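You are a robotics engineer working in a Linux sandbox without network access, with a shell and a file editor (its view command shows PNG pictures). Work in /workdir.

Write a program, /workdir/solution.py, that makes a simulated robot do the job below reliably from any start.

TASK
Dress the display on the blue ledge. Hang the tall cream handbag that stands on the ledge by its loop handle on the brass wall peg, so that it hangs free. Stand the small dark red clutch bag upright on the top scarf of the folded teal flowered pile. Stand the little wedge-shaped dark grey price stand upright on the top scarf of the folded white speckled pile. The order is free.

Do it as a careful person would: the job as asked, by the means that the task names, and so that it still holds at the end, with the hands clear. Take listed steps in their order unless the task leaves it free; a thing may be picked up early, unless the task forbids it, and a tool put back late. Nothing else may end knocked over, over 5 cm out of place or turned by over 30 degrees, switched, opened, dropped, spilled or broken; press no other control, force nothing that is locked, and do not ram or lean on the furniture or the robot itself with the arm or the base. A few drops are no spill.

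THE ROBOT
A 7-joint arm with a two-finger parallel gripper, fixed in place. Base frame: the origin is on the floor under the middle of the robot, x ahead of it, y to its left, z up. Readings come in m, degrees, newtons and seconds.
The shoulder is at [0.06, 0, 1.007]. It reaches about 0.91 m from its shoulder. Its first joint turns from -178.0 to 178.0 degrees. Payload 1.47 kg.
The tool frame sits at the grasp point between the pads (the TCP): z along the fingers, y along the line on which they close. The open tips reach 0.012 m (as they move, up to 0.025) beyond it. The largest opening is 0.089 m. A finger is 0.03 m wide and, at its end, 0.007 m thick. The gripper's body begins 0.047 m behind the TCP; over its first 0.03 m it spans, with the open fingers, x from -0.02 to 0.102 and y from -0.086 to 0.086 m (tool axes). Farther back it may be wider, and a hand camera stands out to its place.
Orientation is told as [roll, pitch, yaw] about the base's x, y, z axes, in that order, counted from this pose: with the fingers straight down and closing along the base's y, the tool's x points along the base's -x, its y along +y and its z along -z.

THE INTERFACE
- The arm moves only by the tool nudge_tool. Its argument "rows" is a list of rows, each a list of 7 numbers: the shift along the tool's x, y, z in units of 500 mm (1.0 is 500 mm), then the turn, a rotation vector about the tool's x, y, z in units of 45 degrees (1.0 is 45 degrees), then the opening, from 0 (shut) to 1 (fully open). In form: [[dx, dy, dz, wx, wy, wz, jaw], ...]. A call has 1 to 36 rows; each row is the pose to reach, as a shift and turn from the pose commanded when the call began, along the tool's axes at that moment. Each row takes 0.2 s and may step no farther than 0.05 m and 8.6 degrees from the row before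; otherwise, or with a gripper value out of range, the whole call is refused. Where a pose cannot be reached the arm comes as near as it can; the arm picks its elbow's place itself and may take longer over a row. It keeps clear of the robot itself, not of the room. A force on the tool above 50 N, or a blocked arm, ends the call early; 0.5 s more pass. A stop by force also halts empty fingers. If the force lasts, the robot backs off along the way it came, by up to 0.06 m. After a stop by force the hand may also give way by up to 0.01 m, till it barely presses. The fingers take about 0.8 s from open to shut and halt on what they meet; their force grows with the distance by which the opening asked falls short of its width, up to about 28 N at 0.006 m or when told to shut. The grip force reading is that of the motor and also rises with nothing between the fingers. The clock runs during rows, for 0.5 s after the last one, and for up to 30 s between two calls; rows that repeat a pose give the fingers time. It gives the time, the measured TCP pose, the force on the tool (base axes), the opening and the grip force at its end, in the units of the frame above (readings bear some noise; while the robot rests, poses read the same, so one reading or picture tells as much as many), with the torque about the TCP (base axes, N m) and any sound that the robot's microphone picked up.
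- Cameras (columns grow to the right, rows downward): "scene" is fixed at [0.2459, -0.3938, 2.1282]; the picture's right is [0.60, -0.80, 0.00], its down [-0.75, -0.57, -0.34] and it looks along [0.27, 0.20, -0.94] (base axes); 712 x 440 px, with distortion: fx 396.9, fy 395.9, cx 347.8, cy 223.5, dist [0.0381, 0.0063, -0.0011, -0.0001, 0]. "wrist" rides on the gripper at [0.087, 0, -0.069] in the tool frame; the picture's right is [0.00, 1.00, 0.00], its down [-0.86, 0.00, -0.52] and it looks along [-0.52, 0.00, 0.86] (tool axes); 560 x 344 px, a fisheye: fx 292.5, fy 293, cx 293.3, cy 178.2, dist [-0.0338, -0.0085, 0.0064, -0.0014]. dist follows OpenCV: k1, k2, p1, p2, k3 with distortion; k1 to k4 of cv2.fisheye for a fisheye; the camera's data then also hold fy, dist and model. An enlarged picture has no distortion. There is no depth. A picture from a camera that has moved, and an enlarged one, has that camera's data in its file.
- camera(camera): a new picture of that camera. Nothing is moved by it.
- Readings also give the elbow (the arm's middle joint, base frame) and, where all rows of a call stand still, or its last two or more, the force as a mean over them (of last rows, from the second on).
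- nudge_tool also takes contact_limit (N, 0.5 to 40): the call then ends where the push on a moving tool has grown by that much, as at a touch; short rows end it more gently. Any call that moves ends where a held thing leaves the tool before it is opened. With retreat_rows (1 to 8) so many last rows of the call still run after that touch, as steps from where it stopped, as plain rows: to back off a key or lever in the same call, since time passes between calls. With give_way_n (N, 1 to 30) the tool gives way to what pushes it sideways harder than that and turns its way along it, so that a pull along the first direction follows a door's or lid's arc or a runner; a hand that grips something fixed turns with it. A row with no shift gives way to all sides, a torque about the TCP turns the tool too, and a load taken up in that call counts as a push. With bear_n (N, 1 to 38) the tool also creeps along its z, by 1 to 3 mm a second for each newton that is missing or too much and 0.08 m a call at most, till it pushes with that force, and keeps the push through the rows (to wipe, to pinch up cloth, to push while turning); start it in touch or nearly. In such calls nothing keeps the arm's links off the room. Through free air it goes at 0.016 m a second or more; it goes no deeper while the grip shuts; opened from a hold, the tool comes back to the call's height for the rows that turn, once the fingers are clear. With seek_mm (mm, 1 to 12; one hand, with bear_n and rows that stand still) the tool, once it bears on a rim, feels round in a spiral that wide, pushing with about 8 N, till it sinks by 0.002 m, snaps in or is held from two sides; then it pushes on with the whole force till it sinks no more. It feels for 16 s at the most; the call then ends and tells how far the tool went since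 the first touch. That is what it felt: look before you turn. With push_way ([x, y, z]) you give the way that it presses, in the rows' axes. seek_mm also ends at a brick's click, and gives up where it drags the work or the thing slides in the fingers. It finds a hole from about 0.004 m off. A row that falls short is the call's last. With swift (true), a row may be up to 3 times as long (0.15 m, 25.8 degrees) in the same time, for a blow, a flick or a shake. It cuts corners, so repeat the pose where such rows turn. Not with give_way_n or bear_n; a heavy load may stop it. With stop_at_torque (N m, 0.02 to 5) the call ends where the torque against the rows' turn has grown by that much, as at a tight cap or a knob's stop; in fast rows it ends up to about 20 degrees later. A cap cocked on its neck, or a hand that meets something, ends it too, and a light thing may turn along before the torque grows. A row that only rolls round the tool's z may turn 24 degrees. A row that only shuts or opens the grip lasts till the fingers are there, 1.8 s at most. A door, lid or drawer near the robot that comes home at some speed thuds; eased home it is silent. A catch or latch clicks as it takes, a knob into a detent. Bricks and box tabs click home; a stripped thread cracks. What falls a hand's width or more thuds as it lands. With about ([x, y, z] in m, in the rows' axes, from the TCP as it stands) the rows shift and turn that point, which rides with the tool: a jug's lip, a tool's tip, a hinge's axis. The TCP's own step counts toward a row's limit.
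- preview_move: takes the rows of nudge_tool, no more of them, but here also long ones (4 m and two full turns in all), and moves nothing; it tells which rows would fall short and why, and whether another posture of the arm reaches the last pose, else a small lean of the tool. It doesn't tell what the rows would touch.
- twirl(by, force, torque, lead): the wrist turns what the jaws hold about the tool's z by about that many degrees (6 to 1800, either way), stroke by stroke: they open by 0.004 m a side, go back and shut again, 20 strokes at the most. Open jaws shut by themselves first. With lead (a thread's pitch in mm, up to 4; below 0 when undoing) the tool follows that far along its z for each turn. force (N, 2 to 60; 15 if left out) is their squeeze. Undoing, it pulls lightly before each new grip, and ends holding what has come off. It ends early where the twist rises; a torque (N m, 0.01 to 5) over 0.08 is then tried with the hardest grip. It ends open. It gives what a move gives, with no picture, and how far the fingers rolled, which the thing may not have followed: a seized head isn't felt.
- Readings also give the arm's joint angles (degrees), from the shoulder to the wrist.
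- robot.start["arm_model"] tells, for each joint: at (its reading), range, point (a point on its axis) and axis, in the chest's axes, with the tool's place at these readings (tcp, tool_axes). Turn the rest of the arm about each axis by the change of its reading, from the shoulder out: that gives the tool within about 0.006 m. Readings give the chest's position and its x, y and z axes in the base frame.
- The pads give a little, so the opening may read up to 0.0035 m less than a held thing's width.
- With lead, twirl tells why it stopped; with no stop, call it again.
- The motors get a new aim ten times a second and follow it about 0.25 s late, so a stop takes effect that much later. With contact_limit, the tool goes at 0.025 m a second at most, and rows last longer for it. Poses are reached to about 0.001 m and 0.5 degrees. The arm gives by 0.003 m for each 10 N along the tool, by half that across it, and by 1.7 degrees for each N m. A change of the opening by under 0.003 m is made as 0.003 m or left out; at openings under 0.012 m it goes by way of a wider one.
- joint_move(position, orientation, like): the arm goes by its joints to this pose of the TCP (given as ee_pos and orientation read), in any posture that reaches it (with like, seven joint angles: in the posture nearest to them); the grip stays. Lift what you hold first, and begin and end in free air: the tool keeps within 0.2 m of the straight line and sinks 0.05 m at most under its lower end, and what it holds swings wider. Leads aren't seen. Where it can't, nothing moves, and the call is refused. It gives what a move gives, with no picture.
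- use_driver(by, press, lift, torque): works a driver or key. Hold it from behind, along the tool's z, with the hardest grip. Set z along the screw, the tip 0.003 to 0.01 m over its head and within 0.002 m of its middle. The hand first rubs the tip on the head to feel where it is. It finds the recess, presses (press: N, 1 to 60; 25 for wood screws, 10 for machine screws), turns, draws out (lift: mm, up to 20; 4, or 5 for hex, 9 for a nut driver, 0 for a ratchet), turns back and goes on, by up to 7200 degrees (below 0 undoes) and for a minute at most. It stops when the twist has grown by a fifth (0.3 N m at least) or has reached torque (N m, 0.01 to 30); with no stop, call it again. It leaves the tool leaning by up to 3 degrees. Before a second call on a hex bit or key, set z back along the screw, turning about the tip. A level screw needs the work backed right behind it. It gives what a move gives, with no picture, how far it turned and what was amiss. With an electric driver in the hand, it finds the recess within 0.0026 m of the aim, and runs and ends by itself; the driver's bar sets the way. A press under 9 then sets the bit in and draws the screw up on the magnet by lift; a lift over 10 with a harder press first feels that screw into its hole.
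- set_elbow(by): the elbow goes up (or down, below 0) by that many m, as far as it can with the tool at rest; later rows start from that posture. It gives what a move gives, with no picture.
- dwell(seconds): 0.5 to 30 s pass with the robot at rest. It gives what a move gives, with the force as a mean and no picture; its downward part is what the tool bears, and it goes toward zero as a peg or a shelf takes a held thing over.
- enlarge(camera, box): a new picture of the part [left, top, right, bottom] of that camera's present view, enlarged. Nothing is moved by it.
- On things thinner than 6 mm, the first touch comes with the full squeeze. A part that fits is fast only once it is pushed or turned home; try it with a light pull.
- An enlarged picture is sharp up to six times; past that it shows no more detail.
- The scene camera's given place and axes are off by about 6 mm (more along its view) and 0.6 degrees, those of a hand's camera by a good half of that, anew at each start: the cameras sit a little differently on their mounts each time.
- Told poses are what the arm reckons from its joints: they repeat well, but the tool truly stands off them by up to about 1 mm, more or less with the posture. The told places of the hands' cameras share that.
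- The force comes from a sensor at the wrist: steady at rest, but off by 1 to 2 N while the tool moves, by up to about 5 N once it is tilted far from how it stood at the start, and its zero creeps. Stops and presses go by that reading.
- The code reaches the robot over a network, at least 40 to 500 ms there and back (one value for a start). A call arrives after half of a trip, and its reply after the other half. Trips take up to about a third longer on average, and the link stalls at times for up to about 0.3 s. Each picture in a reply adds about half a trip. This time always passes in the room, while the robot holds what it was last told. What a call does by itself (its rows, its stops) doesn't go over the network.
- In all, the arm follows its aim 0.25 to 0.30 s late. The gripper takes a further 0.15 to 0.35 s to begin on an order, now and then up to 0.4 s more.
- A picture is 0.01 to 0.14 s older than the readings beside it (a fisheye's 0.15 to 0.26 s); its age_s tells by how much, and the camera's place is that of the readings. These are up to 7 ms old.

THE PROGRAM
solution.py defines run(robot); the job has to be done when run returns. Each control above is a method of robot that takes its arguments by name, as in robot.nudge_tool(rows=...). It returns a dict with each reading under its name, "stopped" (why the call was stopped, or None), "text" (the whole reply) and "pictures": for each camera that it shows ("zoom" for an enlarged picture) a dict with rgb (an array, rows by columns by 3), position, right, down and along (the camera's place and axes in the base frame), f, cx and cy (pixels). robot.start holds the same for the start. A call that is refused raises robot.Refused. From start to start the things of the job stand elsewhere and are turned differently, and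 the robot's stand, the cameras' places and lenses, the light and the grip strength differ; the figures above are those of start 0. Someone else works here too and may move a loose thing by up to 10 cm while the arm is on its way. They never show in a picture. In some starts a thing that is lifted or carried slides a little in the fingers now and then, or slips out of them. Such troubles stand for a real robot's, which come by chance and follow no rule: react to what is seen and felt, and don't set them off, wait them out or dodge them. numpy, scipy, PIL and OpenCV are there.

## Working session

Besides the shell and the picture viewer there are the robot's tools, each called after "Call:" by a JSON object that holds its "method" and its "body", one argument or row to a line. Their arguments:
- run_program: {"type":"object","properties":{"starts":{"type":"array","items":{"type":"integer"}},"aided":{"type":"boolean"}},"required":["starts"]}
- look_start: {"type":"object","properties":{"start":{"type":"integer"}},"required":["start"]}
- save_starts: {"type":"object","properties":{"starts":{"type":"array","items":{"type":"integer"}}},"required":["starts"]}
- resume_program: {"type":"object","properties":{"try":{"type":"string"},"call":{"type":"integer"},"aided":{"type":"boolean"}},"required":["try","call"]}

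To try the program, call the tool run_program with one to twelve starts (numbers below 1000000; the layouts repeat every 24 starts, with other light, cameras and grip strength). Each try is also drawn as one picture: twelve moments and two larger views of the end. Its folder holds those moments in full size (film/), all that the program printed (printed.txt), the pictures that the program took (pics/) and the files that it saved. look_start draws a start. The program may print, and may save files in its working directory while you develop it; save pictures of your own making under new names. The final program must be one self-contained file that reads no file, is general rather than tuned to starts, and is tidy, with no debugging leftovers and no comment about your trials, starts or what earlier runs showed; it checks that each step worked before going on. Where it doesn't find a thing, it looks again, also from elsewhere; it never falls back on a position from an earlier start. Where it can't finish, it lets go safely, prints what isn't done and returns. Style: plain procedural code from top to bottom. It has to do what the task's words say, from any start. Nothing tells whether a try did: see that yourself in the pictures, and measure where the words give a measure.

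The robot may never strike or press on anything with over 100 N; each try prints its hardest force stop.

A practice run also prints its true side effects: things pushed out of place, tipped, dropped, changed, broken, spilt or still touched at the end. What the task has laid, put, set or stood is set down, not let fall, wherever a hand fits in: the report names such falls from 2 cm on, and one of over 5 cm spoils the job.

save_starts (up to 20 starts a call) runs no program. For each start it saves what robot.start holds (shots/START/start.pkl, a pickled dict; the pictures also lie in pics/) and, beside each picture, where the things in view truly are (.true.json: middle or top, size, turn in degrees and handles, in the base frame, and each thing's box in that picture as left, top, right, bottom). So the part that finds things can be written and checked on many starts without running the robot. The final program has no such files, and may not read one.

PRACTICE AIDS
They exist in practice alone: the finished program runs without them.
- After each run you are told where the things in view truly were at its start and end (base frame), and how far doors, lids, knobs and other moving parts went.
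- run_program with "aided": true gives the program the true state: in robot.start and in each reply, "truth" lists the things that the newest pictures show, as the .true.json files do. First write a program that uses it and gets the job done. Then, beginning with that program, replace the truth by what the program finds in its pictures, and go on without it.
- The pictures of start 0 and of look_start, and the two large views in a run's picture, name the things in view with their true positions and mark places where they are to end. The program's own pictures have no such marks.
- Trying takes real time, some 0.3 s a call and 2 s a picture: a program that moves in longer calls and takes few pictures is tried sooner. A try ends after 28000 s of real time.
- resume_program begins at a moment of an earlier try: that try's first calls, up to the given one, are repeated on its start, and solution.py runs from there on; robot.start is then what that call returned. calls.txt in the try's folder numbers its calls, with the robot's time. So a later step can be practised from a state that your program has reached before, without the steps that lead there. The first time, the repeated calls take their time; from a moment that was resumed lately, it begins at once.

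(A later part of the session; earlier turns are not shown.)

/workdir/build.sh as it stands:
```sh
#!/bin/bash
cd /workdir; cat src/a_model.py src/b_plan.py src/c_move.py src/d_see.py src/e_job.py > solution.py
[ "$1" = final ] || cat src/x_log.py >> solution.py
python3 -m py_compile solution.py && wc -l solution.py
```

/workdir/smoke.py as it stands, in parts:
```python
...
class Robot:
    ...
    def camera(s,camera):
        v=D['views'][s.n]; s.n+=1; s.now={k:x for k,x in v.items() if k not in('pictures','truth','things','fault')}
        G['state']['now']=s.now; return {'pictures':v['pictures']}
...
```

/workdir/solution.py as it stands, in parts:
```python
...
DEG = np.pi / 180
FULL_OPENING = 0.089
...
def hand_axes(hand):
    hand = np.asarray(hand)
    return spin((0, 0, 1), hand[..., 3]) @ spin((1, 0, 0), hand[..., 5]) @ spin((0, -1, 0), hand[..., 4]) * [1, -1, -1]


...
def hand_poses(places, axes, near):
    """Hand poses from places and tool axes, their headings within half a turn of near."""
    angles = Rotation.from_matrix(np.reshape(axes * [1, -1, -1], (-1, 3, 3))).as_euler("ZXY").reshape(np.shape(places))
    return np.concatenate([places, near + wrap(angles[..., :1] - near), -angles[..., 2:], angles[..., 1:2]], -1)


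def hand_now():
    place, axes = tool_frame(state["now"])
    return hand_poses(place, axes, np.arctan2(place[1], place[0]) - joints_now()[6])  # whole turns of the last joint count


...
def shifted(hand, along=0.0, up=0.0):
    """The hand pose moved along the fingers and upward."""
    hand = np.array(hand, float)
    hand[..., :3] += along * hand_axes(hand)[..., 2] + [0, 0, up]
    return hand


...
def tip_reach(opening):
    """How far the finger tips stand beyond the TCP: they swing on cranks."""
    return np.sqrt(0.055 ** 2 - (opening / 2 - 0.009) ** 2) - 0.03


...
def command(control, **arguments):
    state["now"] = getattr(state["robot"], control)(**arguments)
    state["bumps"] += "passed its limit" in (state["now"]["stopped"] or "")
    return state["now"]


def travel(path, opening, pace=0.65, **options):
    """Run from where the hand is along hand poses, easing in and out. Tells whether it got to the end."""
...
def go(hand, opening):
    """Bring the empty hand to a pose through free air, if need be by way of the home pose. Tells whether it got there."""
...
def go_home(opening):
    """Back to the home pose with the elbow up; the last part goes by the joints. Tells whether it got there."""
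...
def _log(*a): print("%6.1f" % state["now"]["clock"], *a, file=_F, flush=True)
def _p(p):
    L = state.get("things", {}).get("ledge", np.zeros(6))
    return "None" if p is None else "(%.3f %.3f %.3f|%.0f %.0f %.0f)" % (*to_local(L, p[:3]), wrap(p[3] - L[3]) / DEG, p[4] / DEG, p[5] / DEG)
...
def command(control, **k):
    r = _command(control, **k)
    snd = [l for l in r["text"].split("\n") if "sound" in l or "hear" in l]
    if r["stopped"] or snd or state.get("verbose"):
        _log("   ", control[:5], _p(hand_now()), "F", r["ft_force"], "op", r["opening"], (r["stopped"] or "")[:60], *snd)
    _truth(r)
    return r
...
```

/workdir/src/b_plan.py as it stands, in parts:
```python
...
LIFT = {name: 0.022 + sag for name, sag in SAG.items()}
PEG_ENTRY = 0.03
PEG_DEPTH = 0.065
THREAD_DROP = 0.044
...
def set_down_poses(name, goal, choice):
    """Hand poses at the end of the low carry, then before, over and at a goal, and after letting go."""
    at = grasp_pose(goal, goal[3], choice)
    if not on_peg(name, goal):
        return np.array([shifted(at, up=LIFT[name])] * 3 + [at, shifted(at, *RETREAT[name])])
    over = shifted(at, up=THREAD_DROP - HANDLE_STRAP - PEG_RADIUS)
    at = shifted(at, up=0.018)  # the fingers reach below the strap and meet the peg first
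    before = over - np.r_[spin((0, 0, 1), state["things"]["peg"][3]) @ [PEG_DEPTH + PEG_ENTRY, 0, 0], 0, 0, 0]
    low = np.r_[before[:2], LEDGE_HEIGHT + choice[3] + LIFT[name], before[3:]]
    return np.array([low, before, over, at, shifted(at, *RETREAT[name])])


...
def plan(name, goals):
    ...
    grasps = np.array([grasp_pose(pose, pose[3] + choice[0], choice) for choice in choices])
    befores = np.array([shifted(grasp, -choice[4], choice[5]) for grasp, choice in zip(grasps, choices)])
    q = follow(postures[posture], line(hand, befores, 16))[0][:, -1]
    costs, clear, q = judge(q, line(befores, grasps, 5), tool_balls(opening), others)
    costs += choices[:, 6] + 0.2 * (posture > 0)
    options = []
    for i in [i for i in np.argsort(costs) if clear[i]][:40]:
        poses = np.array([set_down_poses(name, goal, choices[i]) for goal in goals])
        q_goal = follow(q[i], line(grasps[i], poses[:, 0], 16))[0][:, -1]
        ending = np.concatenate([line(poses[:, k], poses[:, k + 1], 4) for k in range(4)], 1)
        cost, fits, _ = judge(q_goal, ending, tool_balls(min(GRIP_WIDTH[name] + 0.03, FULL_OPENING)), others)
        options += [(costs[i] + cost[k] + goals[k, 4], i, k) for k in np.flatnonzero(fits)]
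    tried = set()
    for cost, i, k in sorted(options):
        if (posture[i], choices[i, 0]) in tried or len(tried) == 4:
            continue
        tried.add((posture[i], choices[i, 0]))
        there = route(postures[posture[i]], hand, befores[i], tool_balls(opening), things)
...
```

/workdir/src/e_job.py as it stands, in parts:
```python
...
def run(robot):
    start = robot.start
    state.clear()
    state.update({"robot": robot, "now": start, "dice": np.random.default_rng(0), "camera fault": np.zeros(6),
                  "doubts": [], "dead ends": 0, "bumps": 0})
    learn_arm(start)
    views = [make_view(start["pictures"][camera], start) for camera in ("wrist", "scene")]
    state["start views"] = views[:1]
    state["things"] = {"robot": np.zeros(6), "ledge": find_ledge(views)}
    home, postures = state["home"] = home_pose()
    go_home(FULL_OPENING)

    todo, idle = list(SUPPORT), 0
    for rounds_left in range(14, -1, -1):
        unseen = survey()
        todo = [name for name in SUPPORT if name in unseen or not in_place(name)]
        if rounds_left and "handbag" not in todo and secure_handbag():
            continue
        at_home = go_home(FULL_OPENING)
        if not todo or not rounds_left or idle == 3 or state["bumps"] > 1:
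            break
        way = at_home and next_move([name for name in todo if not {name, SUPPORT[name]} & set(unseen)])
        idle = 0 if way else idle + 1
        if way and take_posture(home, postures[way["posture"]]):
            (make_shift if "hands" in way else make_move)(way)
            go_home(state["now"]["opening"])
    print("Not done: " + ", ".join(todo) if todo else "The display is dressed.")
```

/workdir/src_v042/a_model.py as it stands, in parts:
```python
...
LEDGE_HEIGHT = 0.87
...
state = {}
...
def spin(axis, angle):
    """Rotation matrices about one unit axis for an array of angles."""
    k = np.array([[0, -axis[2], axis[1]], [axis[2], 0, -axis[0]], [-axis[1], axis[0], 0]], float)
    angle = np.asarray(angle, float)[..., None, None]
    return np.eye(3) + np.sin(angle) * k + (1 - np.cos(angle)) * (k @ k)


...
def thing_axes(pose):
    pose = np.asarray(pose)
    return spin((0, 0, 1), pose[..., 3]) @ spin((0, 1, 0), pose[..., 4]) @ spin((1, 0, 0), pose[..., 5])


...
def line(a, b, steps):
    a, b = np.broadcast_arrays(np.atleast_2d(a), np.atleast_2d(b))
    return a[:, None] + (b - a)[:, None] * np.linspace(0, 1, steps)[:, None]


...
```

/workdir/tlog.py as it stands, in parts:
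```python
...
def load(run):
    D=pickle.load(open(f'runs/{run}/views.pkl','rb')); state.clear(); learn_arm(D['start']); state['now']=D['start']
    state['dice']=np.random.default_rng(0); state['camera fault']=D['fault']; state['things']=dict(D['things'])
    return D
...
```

```bash
cd /workdir && grep -v "search\|tag_shown" runs/043_start304/log.txt | cut -c1-190 | head -40; head -12 tlog.py
```

```text
 428.2     nudge (0.188 0.007 0.405|-0 80 -0) F [-0.4, -0.3, 0.4] op 0.0336 
 428.2       TRUE handbag [0.266, 0.007, 0.252] 90 0
 428.2       TRUE stand [0.111, -0.653, 0.036] -143 0
 428.2       TRUE clutch [0.096, -0.497, 0.09] -173 0
 432.8     nudge (0.279 0.008 0.405|0 80 0) F [-0.3, -0.2, 0.7] op 0.0336 
 432.8       TRUE handbag [0.308, 0.007, 0.252] 90 1
 435.2     nudge (0.187 0.007 0.407|0 80 0) F [-0.6, 0.2, 0.4] op 0.0336 
 435.2 True
 451.1 route NONE (-0.009 -0.234 0.424|28 88 0) (0.024 -0.002 0.493|7 69 0) 
 451.1 route NONE (-0.009 -0.234 0.424|28 88 0) (-0.064 -0.135 0.437|-25 30 0) 
 451.1 route NONE (-0.009 -0.234 0.424|28 88 0) (-0.047 -0.165 0.433|-9 47 0) 
 451.1 route NONE (-0.009 -0.234 0.424|28 88 0) (-0.031 -0.194 0.429|7 65 0) 
 469.3 survey unseen [] stand(0.112 -0.650 0.020|40 0 0) clutch(0.095 -0.496 0.040|-173 0 0) handbag(0.309 0.005 0.072|92 0 0) peg(0.261 0.007 0.408|0 0 0) [9s]
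 469.3 False
import sys,time,pickle,glob
import lib
exec(''.join(open('src/'+f).read() for f in ('a_model.py','b_plan.py','c_move.py','d_see.py','e_job.py')))
np.set_printoptions(precision=3,suppress=True,linewidth=170)
def load(run):
    D=pickle.load(open(f'runs/{run}/views.pkl','rb')); state.clear(); learn_arm(D['start']); state['now']=D['start']
    state['dice']=np.random.default_rng(0); state['camera fault']=D['fault']; state['things']=dict(D['things'])
    return D
def view(r): return make_view(r['pictures']['wrist'],r)
def truth(r):
    t=r['truth']; t=t['things'] if isinstance(t,dict) else t; o={}
    for a in t:
```

```bash
cd /workdir && ./build.sh && (OMP_NUM_THREADS=1 timeout 560 python3 tplan.py $(seq 0 2 47) > /tmp/p0.txt 2>&1 &  OMP_NUM_THREADS=1 timeout 560 python3 tplan.py $(seq 1 2 47) > /tmp/p1.txt 2>&1; wait); cat /tmp/p0.txt /tmp/p1.txt | sort -n | awk '{print $1,$2}' | tr '\n' ' '; cat /tmp/p0.txt /tmp/p1.txt | grep "FAIL\|ASIDE" | cut -c1-220
```

```text
1403 solution.py
0 FAIL 1 FAIL 2 FAIL 3 FAIL 4 FAIL 5 FAIL 6 FAIL 7 FAIL 8 FAIL 9 FAIL 10 FAIL 11 FAIL 12 FAIL 13 FAIL 14 FAIL 15 FAIL 16 FAIL 17 FAIL 18 FAIL 19 FAIL 20 FAIL 21 FAIL 22 FAIL 23 FAIL 24 FAIL 25 FAIL 26 FAIL 27 FAIL 28 FAIL 29 FAIL 30 FAIL 31 FAIL 32 FAIL 33 FAIL 34 FAIL 35 FAIL 36 FAIL 37 FAIL 38 FAIL 39 FAIL 40 FAIL 41 FAIL 42 FAIL 43 FAIL 44 FAIL 45 FAIL 46 FAIL 47 FAIL 0 FAIL ['handbag']  19s st p0 -90/20 c0.2 | cl p0 0/14 c0.7 | ha ASIDE(0.111 0.123 0.000|65 0 0) p0 180/85 c0.2 | ha ASIDE(0.123 0.120 0.000|72 0 0) p0 0/85 c0.3
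2 FAIL ['handbag']  14s st p0 -90/20 c0.2 | cl p0 0/14 c0.7 | ha ASIDE(0.123 0.067 0.000|65 0 0) p2 0/65 c0.7 | ha ASIDE(0.107 0.053 0.000|68 0 0) p0 0/85 c0.2
4 FAIL ['handbag']  16s st p0 90/20 c0.2 | cl p2 168/21 c1.9 | ha ASIDE(0.131 -0.005 0.000|61 0 0) p2 180/65 c0.7 | ha ASIDE(0.124 -0.019 0.000|65 0 0) p0 0/85 c0.2
6 FAIL ['handbag']  24s st p0 -90/30 c0.1 | cl p0 180/14 c0.7 | ha ASIDE(0.111 0.123 0.000|65 0 0) p0 0/65 c0.7 | ha ASIDE(0.108 0.117 0.000|63 0 0) p0 0/85 c0.3
8 FAIL ['handbag']  25s st p0 -90/30 c0.1 | cl p0 0/14 c0.8 | ha ASIDE(0.111 0.123 0.000|65 0 0) p2 0/65 c1.3 | ha ASIDE(0.097 0.114 0.000|60 0 0) p0 0/65 c0.5
10 FAIL ['handbag']  16s st p0 -90/30 c0.1 | cl p0 0/28 c1.8 | ha ASIDE(0.104 0.015 0.000|66 0 0) p0 180/95 c0.5 | ha ASIDE(0.105 -0.021 0.000|64 0 0) p0 0/85 c0.2
12 FAIL ['handbag']  18s st p0 90/20 c0.2 | cl p0 180/14 c0.5 | ha ASIDE(0.132 0.107 0.000|61 0 0) p0 180/75 c0.3 | ha ASIDE(0.121 0.089 0.000|66 0 0) p0 0/85 c0.3
14 FAIL ['handbag']  18s st p0 90/30 c0.1 | cl p0 0/14 c0.8 | ha ASIDE(0.198 0.090 0.000|66 0 0) p2 0/95 c1.0 | ha ASIDE(0.205 0.094 0.000|64 0 0) p0 0/85 c0.2
16 FAIL ['handbag']  16s st p0 90/30 c0.1 | cl p2 168/28 c3.0 | ha ASIDE(0.105 -0.043 0.000|63 0 0) p0 0/65 c1.2 | ha ASIDE(0.127 -0.038 0.000|65 0 0) p0 0/85 c0.2
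18 FAIL ['handbag']  19s st p0 -90/20 c0.4 | cl p0 0/21 c0.7 | ha ASIDE(0.111 0.123 0.000|65 0 0) p0 0/85 c0.3 | ha ASIDE(0.123 0.120 0.000|72 0 0) p0 0/85 c0.3
20 FAIL ['handbag']  17s cl p0 0/36 c1.5 | st p0 90/30 c0.5 | ha ASIDE(0.101 0.060 0.000|62 0 0) p0 0/85 c0.2 | ha ASIDE(0.136 0.046 0.000|61 0 0) p0 0/85 c0.3
22 FAIL ['handbag']  17s st p0 -90/14 c1.8 | cl p0 0/28 c1.3 | ha ASIDE(0.183 0.025 0.000|63 0 0) p0 180/85 c0.2 | ha ASIDE(0.165 0.029 0.000|65 0 0) p0 0/85 c0.2
24 FAIL ['handbag'] clutch(0.147 -0.040 0.000|-7 0 0) 21s st p0 -90/30 c0.1 | cl p0 0/21 c0.7 | ha ASIDE(0.111 0.123 0.000|65 0 0) p0 180/85 c0.2 | ha ASIDE(0.123 0.120 0.000|72 0 0) p0 0/85 c0.3
26 FAIL ['handbag'] clutch(0.155 -0.129 0.000|-7 0 0) 16s st p0 -90/14 c0.7 | cl p0 0/14 c0.9 | ha ASIDE(0.123 0.067 0.000|65 0 0) p2 0/65 c0.7 | ha ASIDE(0.107 0.053 0.000|68 0 0) p0 0/85 c0.2
28 FAIL ['handbag'] clutch(0.157 -0.131 0.000|-6 0 0) 17s st p0 90/14 c0.9 | cl p2 168/21 c2.1 | ha ASIDE(0.131 -0.005 0.000|61 0 0) p2 180/65 c0.7 | ha ASIDE(0.124 -0.019 0.000|65 0 0) p0 0/85 c0.2
30 FAIL ['handbag'] clutch(0.106 -0.064 0.000|-171 0 0) 27s st p0 -90/30 c0.1 | cl p0 180/7 c0.8 | ha ASIDE(0.111 0.123 0.000|65 0 0) p0 0/65 c0.7 | ha ASIDE(0.108 0.117 0.000|63 0 0) p0 0/85 c0.3
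32 FAIL ['handbag'] clutch(0.154 -0.068 0.000|-0 0 0) 26s st p0 -90/30 c0.1 | cl p0 0/14 c0.7 | ha ASIDE(0.111 0.123 0.000|65 0 0) p2 0/65 c1.3 | ha ASIDE(0.097 0.114 0.000|60 0 0) p0 0/65 c0.5
34 FAIL ['handbag'] clutch(0.207 -0.138 0.000|-9 0 0) 17s st p0 -90/30 c0.1 | cl p0 0/14 c0.7 | ha ASIDE(0.104 0.015 0.000|66 0 0) p0 180/95 c0.5 | ha ASIDE(0.105 -0.021 0.000|64 0 0) p0 0/85 c0.2
36 FAIL ['handbag'] clutch(0.161 -0.057 0.000|-144 0 0) 20s st p0 90/20 c0.2 | cl p0 180/14 c0.5 | ha ASIDE(0.111 0.123 0.000|65 0 0) p0 180/75 c0.3 | ha ASIDE(0.123 0.120 0.000|72 0 0) p0 0/85 c0.3
38 FAIL ['handbag'] clutch(0.173 -0.049 0.000|2 0 0) 40s st p0 90/30 c0.1 | cl ASIDE(0.257 -0.139 0.000|17 0 0) p2 168/28 c3.7 | cl p0 0/14 c0.7 | ha ASIDE(0.158 0.081 0.000|72 0 0) p2 0/95 c1.0 | ha ASIDE(0.192 0.085 0.
40 FAIL ['handbag'] clutch(0.191 -0.110 0.000|15 0 0) 37s st p0 90/30 c0.1 | ha ASIDE(0.104 0.114 0.000|67 0 0) p0 0/65 c2.1 | cl p0 0/28 c0.9 | ha ASIDE(0.097 0.103 0.000|62 0 0) p0 0/85 c0.2 | ha ASIDE(0.115 0.099 0.00
42 FAIL ['handbag'] clutch(0.125 -0.067 0.000|-15 0 0) 18s st p0 -90/20 c0.4 | cl p2 180/14 c0.7 | ha ASIDE(0.104 0.073 0.000|62 0 0) p0 0/85 c0.4 | ha ASIDE(0.106 0.075 0.000|64 0 0) p0 0/85 c0.1
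44 FAIL ['handbag'] clutch(0.155 -0.101 0.000|-3 0 0) 28s cl p2 168/14 c2.8 | st p0 90/30 c0.3 | ha ASIDE(0.109 0.036 0.000|65 0 0) p0 0/85 c0.1 | ha ASIDE(0.094 0.026 0.000|67 0 0) p0 0/85 c0.2
46 FAIL ['handbag'] None 17s st p0 -90/14 c1.8 | cl p0 0/28 c1.3 | ha ASIDE(0.183 0.025 0.000|63 0 0) p0 180/85 c0.2 | ha ASIDE(0.165 0.029 0.000|65 0 0) p0 0/85 c0.2
1 FAIL ['handbag']  16s st p0 -90/30 c0.1 | cl p2 168/36 c2.3 | ha ASIDE(0.138 0.067 0.000|67 0 0) p2 0/65 c0.6 | ha ASIDE(0.160 0.025 0.000|65 0 0) p0 0/85 c0.3
3 FAIL ['handbag']  16s st p0 90/30 c0.1 | cl p0 0/21 c0.7 | ha ASIDE(0.101 0.060 0.000|62 0 0) p0 0/75 c0.4 | ha ASIDE(0.136 0.046 0.000|61 0 0) p0 0/85 c0.3
5 FAIL ['handbag']  19s st p0 -90/20 c0.2 | cl p0 180/14 c0.5 | ha ASIDE(0.111 0.123 0.000|65 0 0) p0 0/85 c0.1 | ha ASIDE(0.123 0.120 0.000|72 0 0) p0 0/85 c0.3
7 FAIL ['handbag']  16s st p0 90/30 c0.1 | cl p0 0/14 c0.7 | ha ASIDE(0.101 0.060 0.000|62 0 0) p2 0/65 c0.7 | ha ASIDE(0.109 0.065 0.000|67 0 0) p0 0/85 c0.3
9 FAIL ['handbag']  24s st p0 -90/40 c0.6 | cl p0 0/21 c0.7 | ha ASIDE(0.163 0.074 0.000|64 0 0) p0 180/85 c0.3 | ha ASIDE(0.149 0.105 0.000|64 0 0) p0 0/85 c0.2
11 FAIL ['handbag']  25s st p0 -90/30 c0.3 | cl p0 0/28 c1.0 | ha ASIDE(0.140 0.116 0.000|62 0 0) p0 0/85 c0.2 | ha ASIDE(0.108 0.117 0.000|63 0 0) p0 0/85 c0.2
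13 FAIL ['handbag']  17s st p0 -90/30 c0.1 | cl p0 0/21 c0.7 | ha ASIDE(0.101 0.060 0.000|62 0 0) p0 180/85 c0.2 | ha ASIDE(0.136 0.046 0.000|61 0 0) p0 0/85 c0.3
15 FAIL ['handbag']  17s st p0 -90/30 c0.1 | cl p0 0/14 c0.7 | ha ASIDE(0.104 0.015 0.000|66 0 0) p0 180/85 c0.4 | ha ASIDE(0.105 -0.021 0.000|64 0 0) p0 0/85 c0.2
17 FAIL ['handbag']  16s st p1 90/40 c0.4 | cl p0 180/14 c0.5 | ha ASIDE(0.198 0.090 0.000|66 0 0) p0 165/95 c1.0 | ha ASIDE(0.187 0.077 0.000|66 0 0) p0 0/85 c0.2
19 FAIL ['handbag']  20s cl p0 0/14 c0.7 | st TOW(0.313 -0.166 0.000|-142 0 0) p0 0/0 c1.5 | st p0 90/20 c1.0 | ha ASIDE(0.122 0.006 0.000|69 0 0) p2 180/65 c0.6 | ha ASIDE(0.122 0.030 0.000|64 0 0) p0 0/85 c0.2
21 FAIL ['handbag']  16s st p0 -90/30 c0.1 | cl p0 180/14 c0.5 | ha ASIDE(0.163 0.074 0.000|64 0 0) p0 180/65 c0.4 | ha ASIDE(0.152 0.079 0.000|67 0 0) p0 0/85 c0.2
23 FAIL ['handbag']  17s st p0 90/20 c0.3 | cl p0 0/14 c0.7 | ha ASIDE(0.104 0.015 0.000|66 0 0) p0 0/65 c0.8 | ha ASIDE(0.105 -0.021 0.000|64 0 0) p0 0/85 c0.3
25 FAIL ['handbag'] clutch(0.163 -0.066 0.000|-12 0 0) 17s st p0 -90/30 c0.1 | cl p2 180/21 c0.9 | ha ASIDE(0.138 0.067 0.000|67 0 0) p2 0/65 c0.6 | ha ASIDE(0.160 0.025 0.000|65 0 0) p0 0/85 c0.3
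27 FAIL ['handbag'] clutch(0.135 -0.060 0.000|2 0 0) 17s st p0 90/30 c0.1 | cl p0 0/14 c1.5 | ha ASIDE(0.101 0.060 0.000|62 0 0) p0 0/75 c0.4 | ha ASIDE(0.136 0.046 0.000|61 0 0) p0 0/85 c0.3
29 FAIL ['handbag'] clutch(0.082 -0.087 0.000|-109 0 0) 20s st p0 -90/30 c0.1 | cl p0 180/14 c0.5 | ha ASIDE(0.111 0.123 0.000|65 0 0) p0 0/85 c0.1 | ha ASIDE(0.123 0.120 0.000|72 0 0) p0 0/85 c0.3
31 FAIL ['handbag'] clutch(0.163 -0.124 0.000|16 0 0) 17s st p0 90/30 c0.1 | cl p0 0/36 c1.7 | ha ASIDE(0.101 0.060 0.000|62 0 0) p2 0/65 c0.7 | ha ASIDE(0.109 0.065 0.000|67 0 0) p0 0/85 c0.3
33 FAIL ['handbag'] clutch(0.113 -0.065 0.000|-5 0 0) 20s st p0 -90/40 c0.6 | cl p2 180/14 c0.7 | ha ASIDE(0.150 0.121 0.000|68 0 0) p0 180/85 c0.2 | ha ASIDE(0.178 0.086 0.000|65 0 0) p0 0/85 c0.2
35 FAIL ['handbag'] clutch(0.155 -0.129 0.000|3 0 0) 26s cl p0 0/28 c0.9 | st p0 -90/30 c0.3 | ha ASIDE(0.140 0.116 0.000|62 0 0) p0 0/85 c0.2 | ha ASIDE(0.108 0.117 0.000|63 0 0) p0 0/85 c0.2
37 FAIL ['handbag'] clutch(0.159 -0.145 0.000|-11 0 0) 17s st p0 -83/20 c2.8 | cl p0 0/21 c0.7 | ha ASIDE(0.101 0.060 0.000|62 0 0) p0 180/85 c0.2 | ha ASIDE(0.136 0.046 0.000|61 0 0) p0 0/85 c0.3
39 FAIL ['handbag'] clutch(0.102 -0.143 0.000|-6 0 0) 17s st p0 -90/30 c0.1 | cl p0 0/14 c0.7 | ha ASIDE(0.104 0.015 0.000|66 0 0) p0 180/85 c0.4 | ha ASIDE(0.105 -0.021 0.000|64 0 0) p0 0/85 c0.2
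41 FAIL ['handbag'] clutch(0.202 -0.142 0.000|138 0 0) 16s st p0 90/40 c1.9 | cl p0 180/14 c0.5 | ha ASIDE(0.198 0.090 0.000|66 0 0) p0 165/95 c1.0 | ha ASIDE(0.187 0.077 0.000|66 0 0) p0 0/85 c0.2
43 FAIL ['handbag'] clutch(0.105 -0.084 0.000|-3 0 0) 27s st TOW(0.310 -0.142 0.000|-124 0 0) p0 0/0 c1.5 | st p0 90/20 c1.2 | ha ASIDE(0.274 0.110 0.000|43 0 0) p1 180/95 c2.4 | cl p0 0/14 c0.7 | ha ASIDE(0.207 0.051 0.
45 FAIL ['handbag'] clutch(0.161 -0.058 0.000|172 0 0) 18s st p0 -90/30 c0.1 | cl p2 -12/28 c3.2 | ha ASIDE(0.187 0.060 0.000|66 0 0) p0 180/65 c0.4 | ha ASIDE(0.187 0.079 0.000|66 0 0) p0 0/85 c0.2
47 FAIL ['handbag'] clutch(0.244 -0.088 0.000|-5 0 0) 17s st p0 90/14 c0.5 | cl p1 0/14 c1.0 | ha ASIDE(0.104 0.015 0.000|66 0 0) p0 0/65 c0.8 | ha ASIDE(0.105 -0.021 0.000|64 0 0) p0 0/85 c0.3
```

```bash
cd /workdir && python3 - <<'E'
def sub(f,a,b):
    s=open(f).read(); assert s.count(a)==1,(f,a,s.count(a)); open(f,'w').write(s.replace(a,b))
P='src/b_plan.py'
sub(P,"line(poses[:, k], poses[:, k + 1], 4) for k in range(4)]","line(poses[:, k], poses[:, k + 1], 4) for k in (1, 2, 3)]")
sub(P,"line(grasps[i], poses[:, 0], 16)","line(grasps[i], poses[:, 1], 16)")
sub(P,'''    before = over - np.r_[spin((0, 0, 1), state["things"]["peg"][3]) @ [PEG_DEPTH + PEG_ENTRY, 0, 0], 0, 0, 0]
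    low = np.r_[before[:2], LEDGE_HEIGHT + choice[3] + LIFT[name], before[3:]]
''','''    before, low = [over - np.r_[thing_axes(state["things"]["peg"])[:, 0] * (PEG_DEPTH + gap), 0, 0, 0] for gap in (0.03, 0.042)]
    low[2] = LEDGE_HEIGHT + choice[3] + LIFT[name]
''')
sub(P,"PEG_ENTRY = 0.03\n","")
E
grep -n PEG_ENTRY src/*; ./build.sh && (OMP_NUM_THREADS=1 timeout 560 python3 tplan.py $(seq 0 2 71) > /tmp/p0.txt 2>&1 &  OMP_NUM_THREADS=1 timeout 560 python3 tplan.py $(seq 1 2 71) > /tmp/p1.txt 2>&1; wait); cat /tmp/p0.txt /tmp/p1.txt | awk '{print $2}' | sort | uniq -c; cat /tmp/p0.txt /tmp/p1.txt | grep "FAIL\|ASIDE" | cut -c1-200 | head -12
```

```text
1402 solution.py
     72 ok
38 ok clutch(0.173 -0.049 0.000|2 0 0) 23s st p0 90/30 c0.1 | ha ASIDE(0.135 0.108 0.000|72 0 0) p0 -15/85 c3.6 | cl p0 0/7 c2.2 | ha p2 0/85 c0.9
40 ok clutch(0.191 -0.110 0.000|15 0 0) 15s st p0 90/30 c0.1 | ha ASIDE(0.109 0.117 0.000|65 0 0) p0 0/65 c2.0 | cl p0 0/28 c0.9 | ha p1 0/95 c1.6
50 ok handbag(0.129 0.005 0.000|-25 0 0) 7s st p0 -90/14 c2.0 | cl p0 0/14 c0.7 | ha ASIDE(0.108 -0.011 0.000|64 0 0) p2 0/75 c0.6 | ha p1 0/85 c1.5
43 ok clutch(0.105 -0.084 0.000|-3 0 0) 36s st TOW(0.308 -0.206 0.000|-160 0 0) p0 0/0 c1.6 | st p0 90/20 c0.6 | ha ASIDE(0.218 0.105 0.000|42 0 0) p2 180/65 c2.7 | cl p0 0/14 c0.7 | ha p0 0/95 c1.7
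```

```bash
cd /workdir && awk '$2>330 && $2<350' runs/036_start119/calls.txt; cat > ex/scoop1.py <<'E'
def scoop_path(pose, flip, tilt0, op, x, push):
    edge=np.array([0,-0.031,0]); n=21; rolls=np.linspace(pose[5],20*DEG,n); sh=np.linspace(0,1,n)
    poses=np.tile(pose,(n,1)); poses[:,5]=rolls
    poses[:,:3]+=thing_axes(pose)@edge-thing_axes(poses)@edge
    depth=0.003+0.017*np.clip(sh*2-0.3,0,1)
    tip=np.c_[np.full(n,x),-0.011-0.4*depth,0.1-depth]
    pts=(thing_axes(poses)@tip[:,:,None])[...,0]+poses[:,:3]
    fwd=spin((0,0,1),pose[3])@[0,1,0]
    pts+=np.outer(push*np.clip(sh*3,0,1),fwd)
    tilt=np.minimum(tilt0*DEG,rolls)
    flat=spin((0,0,1),pose[3])
    ax=flat@spin((1,0,0),tilt)@hand_axes(np.array([0,0,0,flip*np.pi,0,0]))
    up=(flat@spin((1,0,0),tilt))[:,:,1]
    return hand_poses(pts+up*op/2-tip_reach(op)*ax[:,:,2],ax,0),np.r_[fwd,0,0,0]
def experiment():
    def rel():
        z=state["robot"].camera(camera="wrist"); t=z["truth"]; t=t["things"] if isinstance(t,dict) else t
        a=([a for a in t if a["name"]=="clutch bag"]+[None])[0]
        return a and (a["centre"],a["yaw"],a["tilt"])
    pose=state["things"]["clutch"]; state["verbose"]=True; op=0.06
    for flip in (0,1):
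      for turn in (0,-2*np.pi,2*np.pi):
        hands,fwd=scoop_path(pose,flip,55,op,0.02,0.015); hands[:,3]+=turn
        pre=hands[0]-0.025*fwd+[0,0,0.012,0,0,0]
        if abs(hands[0,3])<4.2 and go(shifted(pre,up=0.04),op): break
      else: continue
      break
    else: return
    _log(_p(hands[0]),_p(hands[-1]))
    travel([shifted(pre,up=-0.025)],op,0.3,contact_limit=2); _log("touch",_p(hand_now()),rel())
    dz=hand_now()[2]-hands[0,2]; _log("dz",dz); hands[:,2]+=dz
    travel([hands[0]+0.008*fwd],op,0.2); _log("in",rel()); hands+=0.008*fwd
    for k in range(1,21,2):
        ok=travel(hands[k:k+2],op,0.2); _log("step",k,rel())
        if not ok: break
    travel([shifted(hand_now(),-0.06)],op,0.25); _log("end",rel())
    go_home(0.05); _log("end",rel())
E
python3 exp.py 036_start119 ex/scoop1.py && python3 -m py_compile solution.py
```

```text
108 332.8 s nudge_tool
109 333.0 s camera
110 345.9 s nudge_tool
111 346.8 s joint_move
```

Call:
{"method": "resume_program", "body": {
  "try": "036_start119",
  "call": 111,
  "aided": true
}}

```text
start 119: the program ran to its end; ended at 449 s after 39 calls; force stops 0; side effects: bag tipped; picture: runs/044_start119/film.png
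truly, at the start (base frame, m): handbag middle [0.477, 0.085, 1.048], turned 41.0 degrees; brass scarf peg top [0.71, 0.05, 1.28], turned 0.0 degrees; price stand middle [0.694, -0.158, 0.886], turned -166.0 degrees; folded scarf middle [0.48, -0.605, 0.885], turned -2.0 degrees; clutch bag middle [0.541, -0.097, 0.92], turned 1.0 degrees; folded scarf middle [0.461, -0.46, 0.905], turned 4.0 degrees
truly, at the end (base frame, m): handbag middle [0.696, 0.05, 1.122], turned 90.0 degrees; brass scarf peg top [0.71, 0.05, 1.28], turned 0.0 degrees; price stand middle [0.48, -0.609, 0.906], turned -142.0 degrees; folded scarf middle [0.48, -0.605, 0.885], turned -2.0 degrees; clutch bag middle [0.56, -0.078, 0.898], turned 19.0 degrees; folded scarf middle [0.461, -0.46, 0.905], turned 4.0 degrees; silk scarf middle [0.548, -0.389, 1.039], its own corners [[0.495, -0.408, 0.956], [0.595, -0.406, 0.954], [0.601, -0.371, 0.958], [0.501, -0.372, 0.957]], 14% lying open; tote bag middle [0.58, -0.35, 1.664], turned -49.0 degrees
```

```bash
cd /workdir && cut -c1-150 runs/044_start119/log.txt | grep -v TRUE
```

```text
 346.8 route NONE (-0.016 -0.192 0.436|-25 30 0) (0.158 -0.017 0.092|-175 0 55) 
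 346.8 route NONE (-0.017 -0.194 0.437|-25 30 0) (0.158 -0.017 0.092|-175 0 55) 
 350.4     joint (-0.017 -0.194 0.437|-25 30 -0) F [-0.2, 0.1, 0.0] op 0.0884 
 357.9     nudge (0.087 -0.205 0.408|-67 -4 10) F [-0.2, -0.4, 0.2] op 0.0596 
 365.5     nudge (0.148 -0.181 0.249|-146 36 39) F [0.1, -0.3, 0.2] op 0.0596 
 372.0     nudge (0.155 -0.026 0.100|-175 1 55) F [0.2, -0.1, 0.1] op 0.0596 stopped in row 30: the arm was blocked (hand on something ou
 379.9     nudge (0.118 -0.230 0.221|-122 12 55) F [0.3, 0.2, 0.1] op 0.0596 
 386.9     nudge (0.008 -0.095 0.242|1 10 55) F [-0.7, -0.9, 0.8] op 0.0596 
 394.0     nudge (0.056 -0.025 0.125|126 -5 55) F [-0.3, -0.6, 0.1] op 0.0596 
 401.1     nudge (0.157 -0.017 0.093|-176 -1 55) F [0.1, -0.3, 0.2] op 0.0596 
 401.1 (0.160 -0.042 0.040|-175 -0 55) (0.168 -0.160 0.115|-175 -0 20)
 404.1     nudge (0.158 -0.016 0.043|-175 0 55) F [0.4, -0.2, 0.5] op 0.0596 stopped in row 7: the force on the tool changed by as much a
 404.1 touch (0.158 -0.016 0.043|-175 0 55) ([0.557, -0.031, 0.898], 5.0, 102)
 404.1 dz 0.0026513771553342558
 406.2     nudge (0.160 -0.050 0.044|-175 -0 55) F [0.1, -0.1, 0.8] op 0.0596 
 406.2 in ([0.559, -0.044, 0.897], 10.0, 102)
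 407.7     nudge (0.161 -0.055 0.057|-175 0 55) F [0.4, 0.1, 0.0] op 0.0596 
 407.7 step 1 ([0.559, -0.048, 0.898], 10.0, 102)
 409.1     nudge (0.161 -0.063 0.070|-175 -0 55) F [0.1, 0.3, -0.2] op 0.0596 
 409.1 step 3 ([0.56, -0.058, 0.9], 11.0, 97)
 410.6     nudge (0.162 -0.076 0.081|-176 -0 55) F [0.2, -0.2, 0.1] op 0.0596 
 410.6 step 5 ([0.56, -0.064, 0.898], 11.0, 102)
 412.1     nudge (0.163 -0.086 0.091|-174 1 55) F [0.1, -0.1, -0.5] op 0.0596 
 412.1 step 7 ([0.561, -0.067, 0.9], 14.0, 98)
 413.5     nudge (0.163 -0.096 0.098|-176 -0 55) F [0.2, -0.2, -0.7] op 0.0596 
 413.5 step 9 ([0.561, -0.072, 0.904], 14.0, 92)
 415.1     nudge (0.165 -0.107 0.105|-175 -0 53) F [0.1, 0.4, -0.7] op 0.0596 
 415.1 step 11 ([0.562, -0.081, 0.907], 17.0, 87)
 417.8     nudge (0.166 -0.123 0.109|-176 -0 44) F [0.2, -0.3, 0.1] op 0.0596 
 417.8 step 13 ([0.56, -0.078, 0.898], 19.0, 102)
 420.4     nudge (0.166 -0.137 0.115|-175 -0 37) F [0.2, 0.0, 0.1] op 0.0596 
 420.4 step 15 ([0.56, -0.078, 0.898], 19.0, 102)
 423.1     nudge (0.168 -0.152 0.117|-175 -0 28) F [0.2, -0.3, 0.2] op 0.0596 
 423.1 step 17 ([0.56, -0.078, 0.898], 19.0, 102)
 425.6     nudge (0.170 -0.168 0.117|-175 0 20) F [0.2, -0.2, 0.3] op 0.0596 
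 425.6 step 19 ([0.56, -0.078, 0.898], 19.0, 102)
 428.2     nudge (0.167 -0.148 0.173|-175 0 20) F [0.1, -0.3, 0.2] op 0.0596 
 428.2 end ([0.56, -0.078, 0.898], 19.0, 102)
 434.5     nudge (0.119 -0.160 0.243|129 8 15) F [-0.2, -0.6, 0.0] op 0.0496 
 440.6     nudge (0.029 -0.182 0.372|27 23 5) F [-0.4, -0.2, 0.5] op 0.0496 
 446.4     nudge (-0.016 -0.195 0.436|-25 30 -0) F [0.2, -0.1, 0.4] op 0.0496 
 448.6     joint (-0.016 -0.194 0.436|-25 30 0) F [0.0, -0.3, 0.5] op 0.0496 
 448.6 end ([0.56, -0.078, 0.898], 19.0, 102)
```

```bash
cd /workdir && python3 -c "
from PIL import Image; import glob
fs=sorted(glob.glob('runs/044_start119/pics/*wrist.png')); print(len(fs), fs[-16:])
import pickle
D=pickle.load(open('runs/044_start119/views.pkl','rb'))
"; ls runs/044_start119/film; tail -32 runs/044_start119/calls.txt | tr '\n' ';'
```

```text
14 ['runs/044_start119/pics/155_wrist.png', 'runs/044_start119/pics/157_wrist.png', 'runs/044_start119/pics/159_wrist.png', 'runs/044_start119/pics/161_wrist.png', 'runs/044_start119/pics/163_wrist.png', 'runs/044_start119/pics/165_wrist.png', 'runs/044_start119/pics/167_wrist.png', 'runs/044_start119/pics/170_wrist.png', 'runs/044_start119/pics/172_wrist.png', 'runs/044_start119/pics/174_wrist.png', 'runs/044_start119/pics/176_wrist.png', 'runs/044_start119/pics/178_wrist.png', 'runs/044_start119/pics/180_wrist.png', 'runs/044_start119/pics/186_wrist.png']
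00_0s.png
01_24s.png
02_52s.png
03_94s.png
04_115s.png
05_140s.png
06_183s.png
07_221s.png
08_266s.png
09_314s.png
10_394s.png
11_449s.png
119 401.1 s nudge_tool;120 404.1 s nudge_tool;121 404.3 s camera;122 406.2 s nudge_tool;123 406.3 s camera;124 407.7 s nudge_tool;125 407.8 s camera;126 409.1 s nudge_tool;127 409.3 s camera;128 410.6 s nudge_tool;129 410.7 s camera;130 412.1 s nudge_tool;131 412.2 s camera;132 413.5 s nudge_tool;133 413.6 s camera;134 415.1 s nudge_tool;135 415.3 s camera;136 417.8 s nudge_tool;137 417.9 s camera;138 420.4 s nudge_tool;139 420.6 s camera;140 423.1 s nudge_tool;141 423.2 s camera;142 425.6 s nudge_tool;143 425.7 s camera;144 428.2 s nudge_tool;145 428.3 s camera;146 434.5 s nudge_tool;147 440.6 s nudge_tool;148 446.4 s nudge_tool;149 448.6 s joint_move;150 448.7 s camera;
```

```bash
cd /workdir && python3 -c "
from PIL import Image; import glob
fs=sorted(glob.glob('runs/044_start119/pics/*wrist.png'))
o=Image.new('RGB',(560*3,344*2))
for k,i in enumerate((0,1,3,5,6,7)): o.paste(Image.open(fs[i]),(560*(k%3),344*(k//3)))
o.save('/tmp/z.png')"
```

```text
(no output)
```

View /tmp/z.png

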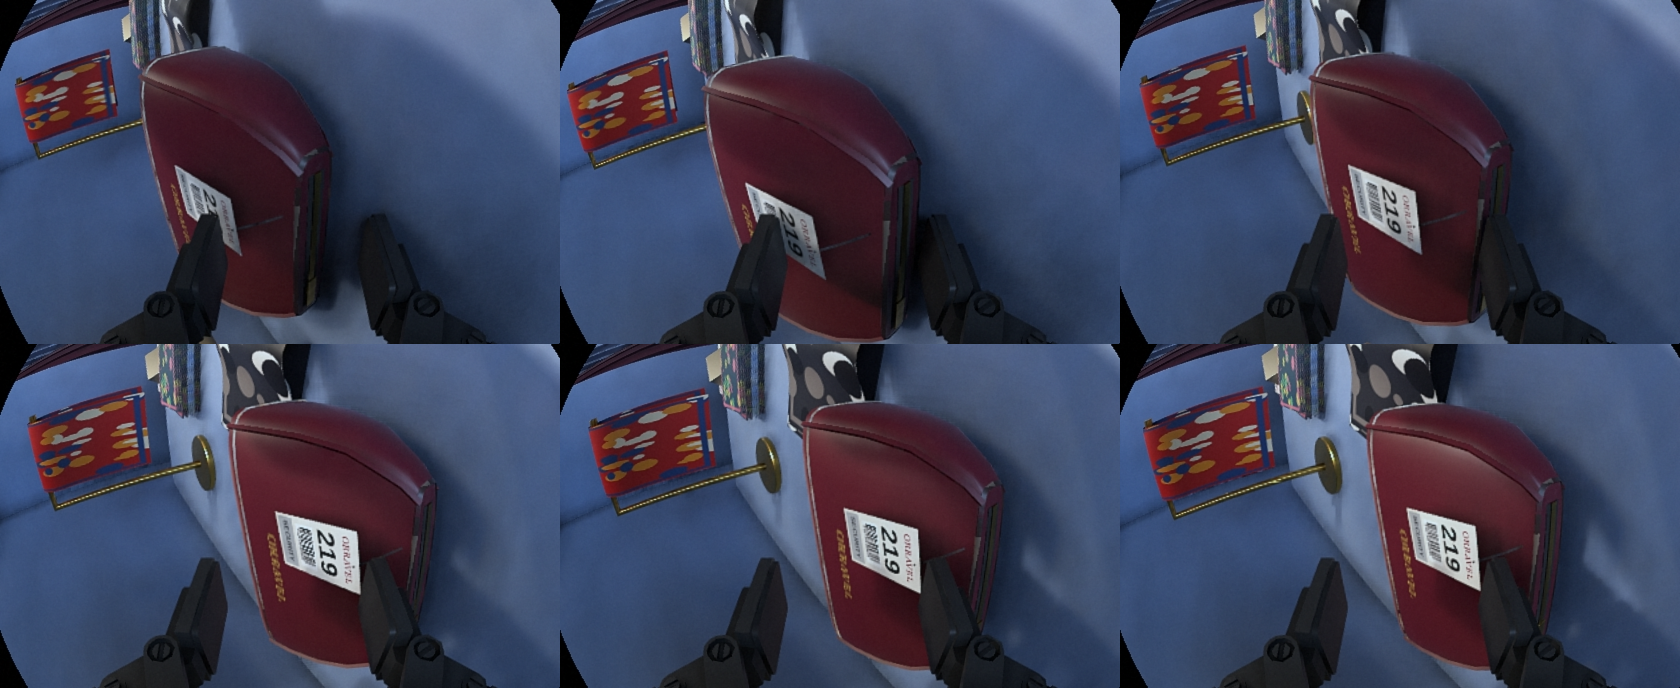

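```bash
cd /workdir && cat > ex/topple2.py <<'E'
def topple_path(pose, heading, zc, last, lead, op):
    edge=np.array([0,-0.031,0]); rolls=np.linspace(pose[5],last*DEG,13)
    poses=np.tile(pose,(13,1)); poses[:,5]=rolls
    poses[:,:3]+=thing_axes(pose)@edge-thing_axes(poses)@edge
    pts=thing_axes(poses)@np.array([0,0.032,zc])+poses[:,:3]
    phi=np.linspace(lead[0],lead[1],13)*DEG
    ax=spin(thing_axes(pose)[:,0],-phi)@hand_axes(np.array([0,0,0,heading,0,0]))
    return hand_poses(pts-tip_reach(op)*ax[:,:,2],ax,0)
def experiment():
    def rel():
        z=state["robot"].camera(camera="wrist"); t=z["truth"]; t=t["things"] if isinstance(t,dict) else t
        a=([a for a in t if a["name"]=="clutch bag"]+[None])[0]
        return a and (a["centre"],a["yaw"],a["tilt"])
    pose=state["things"]["clutch"]; state["verbose"]=True; op=0.05
    hands=topple_path(pose,pose[3]-np.pi-90*DEG,0.011,40,(-10,40),op)
    _log("go",go(shifted(hands[0],-0.06),op),_p(hands[0]),_p(hands[-1]))
    travel([shifted(hands[0],0.01)],op,contact_limit=2); _log("touch",_p(hand_now()),rel())
    command("nudge_tool",rows=[[0,0,0,0,0,0,op/FULL_OPENING]]*8,bear_n=6); _log("press",rel())
    for k in range(1,13):
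        travel([hand_now()+hands[k]-hands[k-1]],op,0.1,bear_n=6); _log("step",k,rel())
        if hand_now()[2]<hands[k,2]-0.025: break
    travel([shifted(hand_now(),-0.06)],op,0.25); _log("end",rel())
    go_home(0.05); _log("end",rel())
E
python3 exp.py 036_start119 ex/topple2.py 22 && python3 -m py_compile solution.py
```

```text
(no output)
```

Call:
{"method": "resume_program", "body": {
  "try": "036_start119",
  "call": 78,
  "aided": true
}}

```text
start 119: the program ran to its end; ended at 301 s after 30 calls; force stops 0; side effects: bag tipped; picture: runs/045_start119/film.png
truly, at the start (base frame, m): handbag middle [0.477, 0.085, 1.048], turned 41.0 degrees; brass scarf peg top [0.71, 0.05, 1.28], turned 0.0 degrees; price stand middle [0.694, -0.158, 0.886], turned -166.0 degrees; folded scarf middle [0.48, -0.605, 0.885], turned -2.0 degrees; clutch bag middle [0.541, -0.097, 0.92], turned 1.0 degrees; folded scarf middle [0.461, -0.46, 0.905], turned 4.0 degrees
truly, at the end (base frame, m): handbag middle [0.474, 0.09, 1.048], turned 36.0 degrees; brass scarf peg top [0.71, 0.05, 1.28], turned 0.0 degrees; price stand middle [0.48, -0.609, 0.906], turned -142.0 degrees; folded scarf middle [0.48, -0.605, 0.885], turned -2.0 degrees; clutch bag middle [0.525, -0.021, 0.898], turned 11.0 degrees; folded scarf middle [0.461, -0.46, 0.905], turned 4.0 degrees; silk scarf middle [0.548, -0.389, 1.039], its own corners [[0.495, -0.408, 0.956], [0.595, -0.406, 0.954], [0.601, -0.371, 0.958], [0.501, -0.372, 0.957]], 14% lying open; tote bag middle [0.58, -0.35, 1.664], turned -49.0 degrees
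```

```bash
cd /workdir && cut -c1-150 runs/045_start119/log.txt | grep -v TRUE
```

```text
 249.3 route NONE (-0.016 -0.192 0.436|-25 30 0) (0.153 -0.080 0.147|-80 10 0) 
 249.3 route NONE (-0.017 -0.194 0.437|-25 30 0) (0.153 -0.080 0.147|-80 10 0) 
 252.1     joint (-0.017 -0.194 0.437|-25 30 -0) F [-0.1, 0.0, 0.0] op 0.0888 
 256.5     nudge (0.111 -0.168 0.346|-40 5 0) F [0.1, -0.2, 0.0] op 0.0496 
 260.8     nudge (0.153 -0.080 0.148|-79 10 -0) F [-0.1, -0.2, -0.1] op 0.0496 
 260.8 go True (0.155 -0.090 0.088|-80 10 0) (0.171 -0.172 0.073|-79 -40 0)
 264.0     nudge (0.155 -0.089 0.092|-79 10 -0) F [-0.5, -0.3, 0.9] op 0.05 stopped in row 4: the force on the tool changed by as much a
 264.0 touch (0.155 -0.089 0.092|-79 10 -0) ([0.526, -0.011, 0.897], 11.0, 102)
 266.5     nudge (0.155 -0.091 0.086|-79 10 -0) F [-0.1, -1.2, 3.0] op 0.05 
 266.5 press ([0.526, -0.011, 0.895], 11.0, 101)
 269.1     nudge (0.156 -0.098 0.082|-79 6 0) F [0.1, -0.7, 4.0] op 0.05 
 269.1 step 1 ([0.526, -0.012, 0.895], 11.0, 98)
 271.8     nudge (0.158 -0.105 0.081|-79 2 0) F [-1.4, 0.4, 4.7] op 0.0504 
 271.8 step 2 ([0.527, -0.014, 0.896], 11.0, 93)
 274.4     nudge (0.159 -0.113 0.080|-79 -2 0) F [-1.7, 1.2, 5.6] op 0.0504 
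 274.4 step 3 ([0.527, -0.018, 0.897], 12.0, 92)
 277.1     nudge (0.161 -0.119 0.080|-79 -7 0) F [-1.8, 1.2, 6.0] op 0.0504 
 277.1 step 4 ([0.528, -0.022, 0.898], 12.0, 91)
 279.8     nudge (0.162 -0.127 0.080|-79 -11 0) F [-0.9, 1.0, 6.0] op 0.0504 
 279.8 step 5 ([0.528, -0.026, 0.901], 12.0, 87)
 282.4     nudge (0.163 -0.134 0.079|-79 -15 -0) F [-1.5, 0.8, 6.9] op 0.0504 
 282.4 step 6 ([0.527, -0.027, 0.899], 14.0, 90)
 285.1     nudge (0.164 -0.142 0.078|-79 -19 -0) F [-1.2, 0.4, 5.4] op 0.05 
 285.1 step 7 ([0.526, -0.029, 0.895], 16.0, 97)
 287.7     nudge (0.165 -0.149 0.071|-79 -24 0) F [-1.0, -0.5, 0.3] op 0.0496 
 287.7 step 8 ([0.525, -0.026, 0.897], 15.0, 102)
 290.4     nudge (0.165 -0.147 0.049|-79 -27 0) F [-0.9, -0.8, 0.4] op 0.05 
 290.4 step 9 ([0.525, -0.021, 0.898], 11.0, 102)
 293.1     nudge (0.170 -0.174 0.102|-79 -27 0) F [-1.0, -0.3, 0.1] op 0.0496 
 293.1 end ([0.525, -0.021, 0.898], 11.0, 102)
 293.1 route NONE (0.170 -0.174 0.102|-79 -27 0) (-0.017 -0.194 0.437|-25 30 0) 
 299.4     nudge (0.040 -0.189 0.336|-41 13 0) F [-0.4, -0.1, -0.1] op 0.0496 
 300.9     joint (-0.017 -0.195 0.436|-25 30 0) F [-0.4, -0.2, 0.1] op 0.0496 
 300.9 end ([0.525, -0.021, 0.898], 11.0, 102)
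```

```bash
cd /workdir && sed -i 's/for rounds_left in range(14, -1, -1)/for rounds_left in range(19, -1, -1)/' src/e_job.py && ./build.sh && OMP_NUM_THREADS=1 python3 smoke.py | tail -3
```

```text
1402 solution.py
smoke ok 29 calls
```

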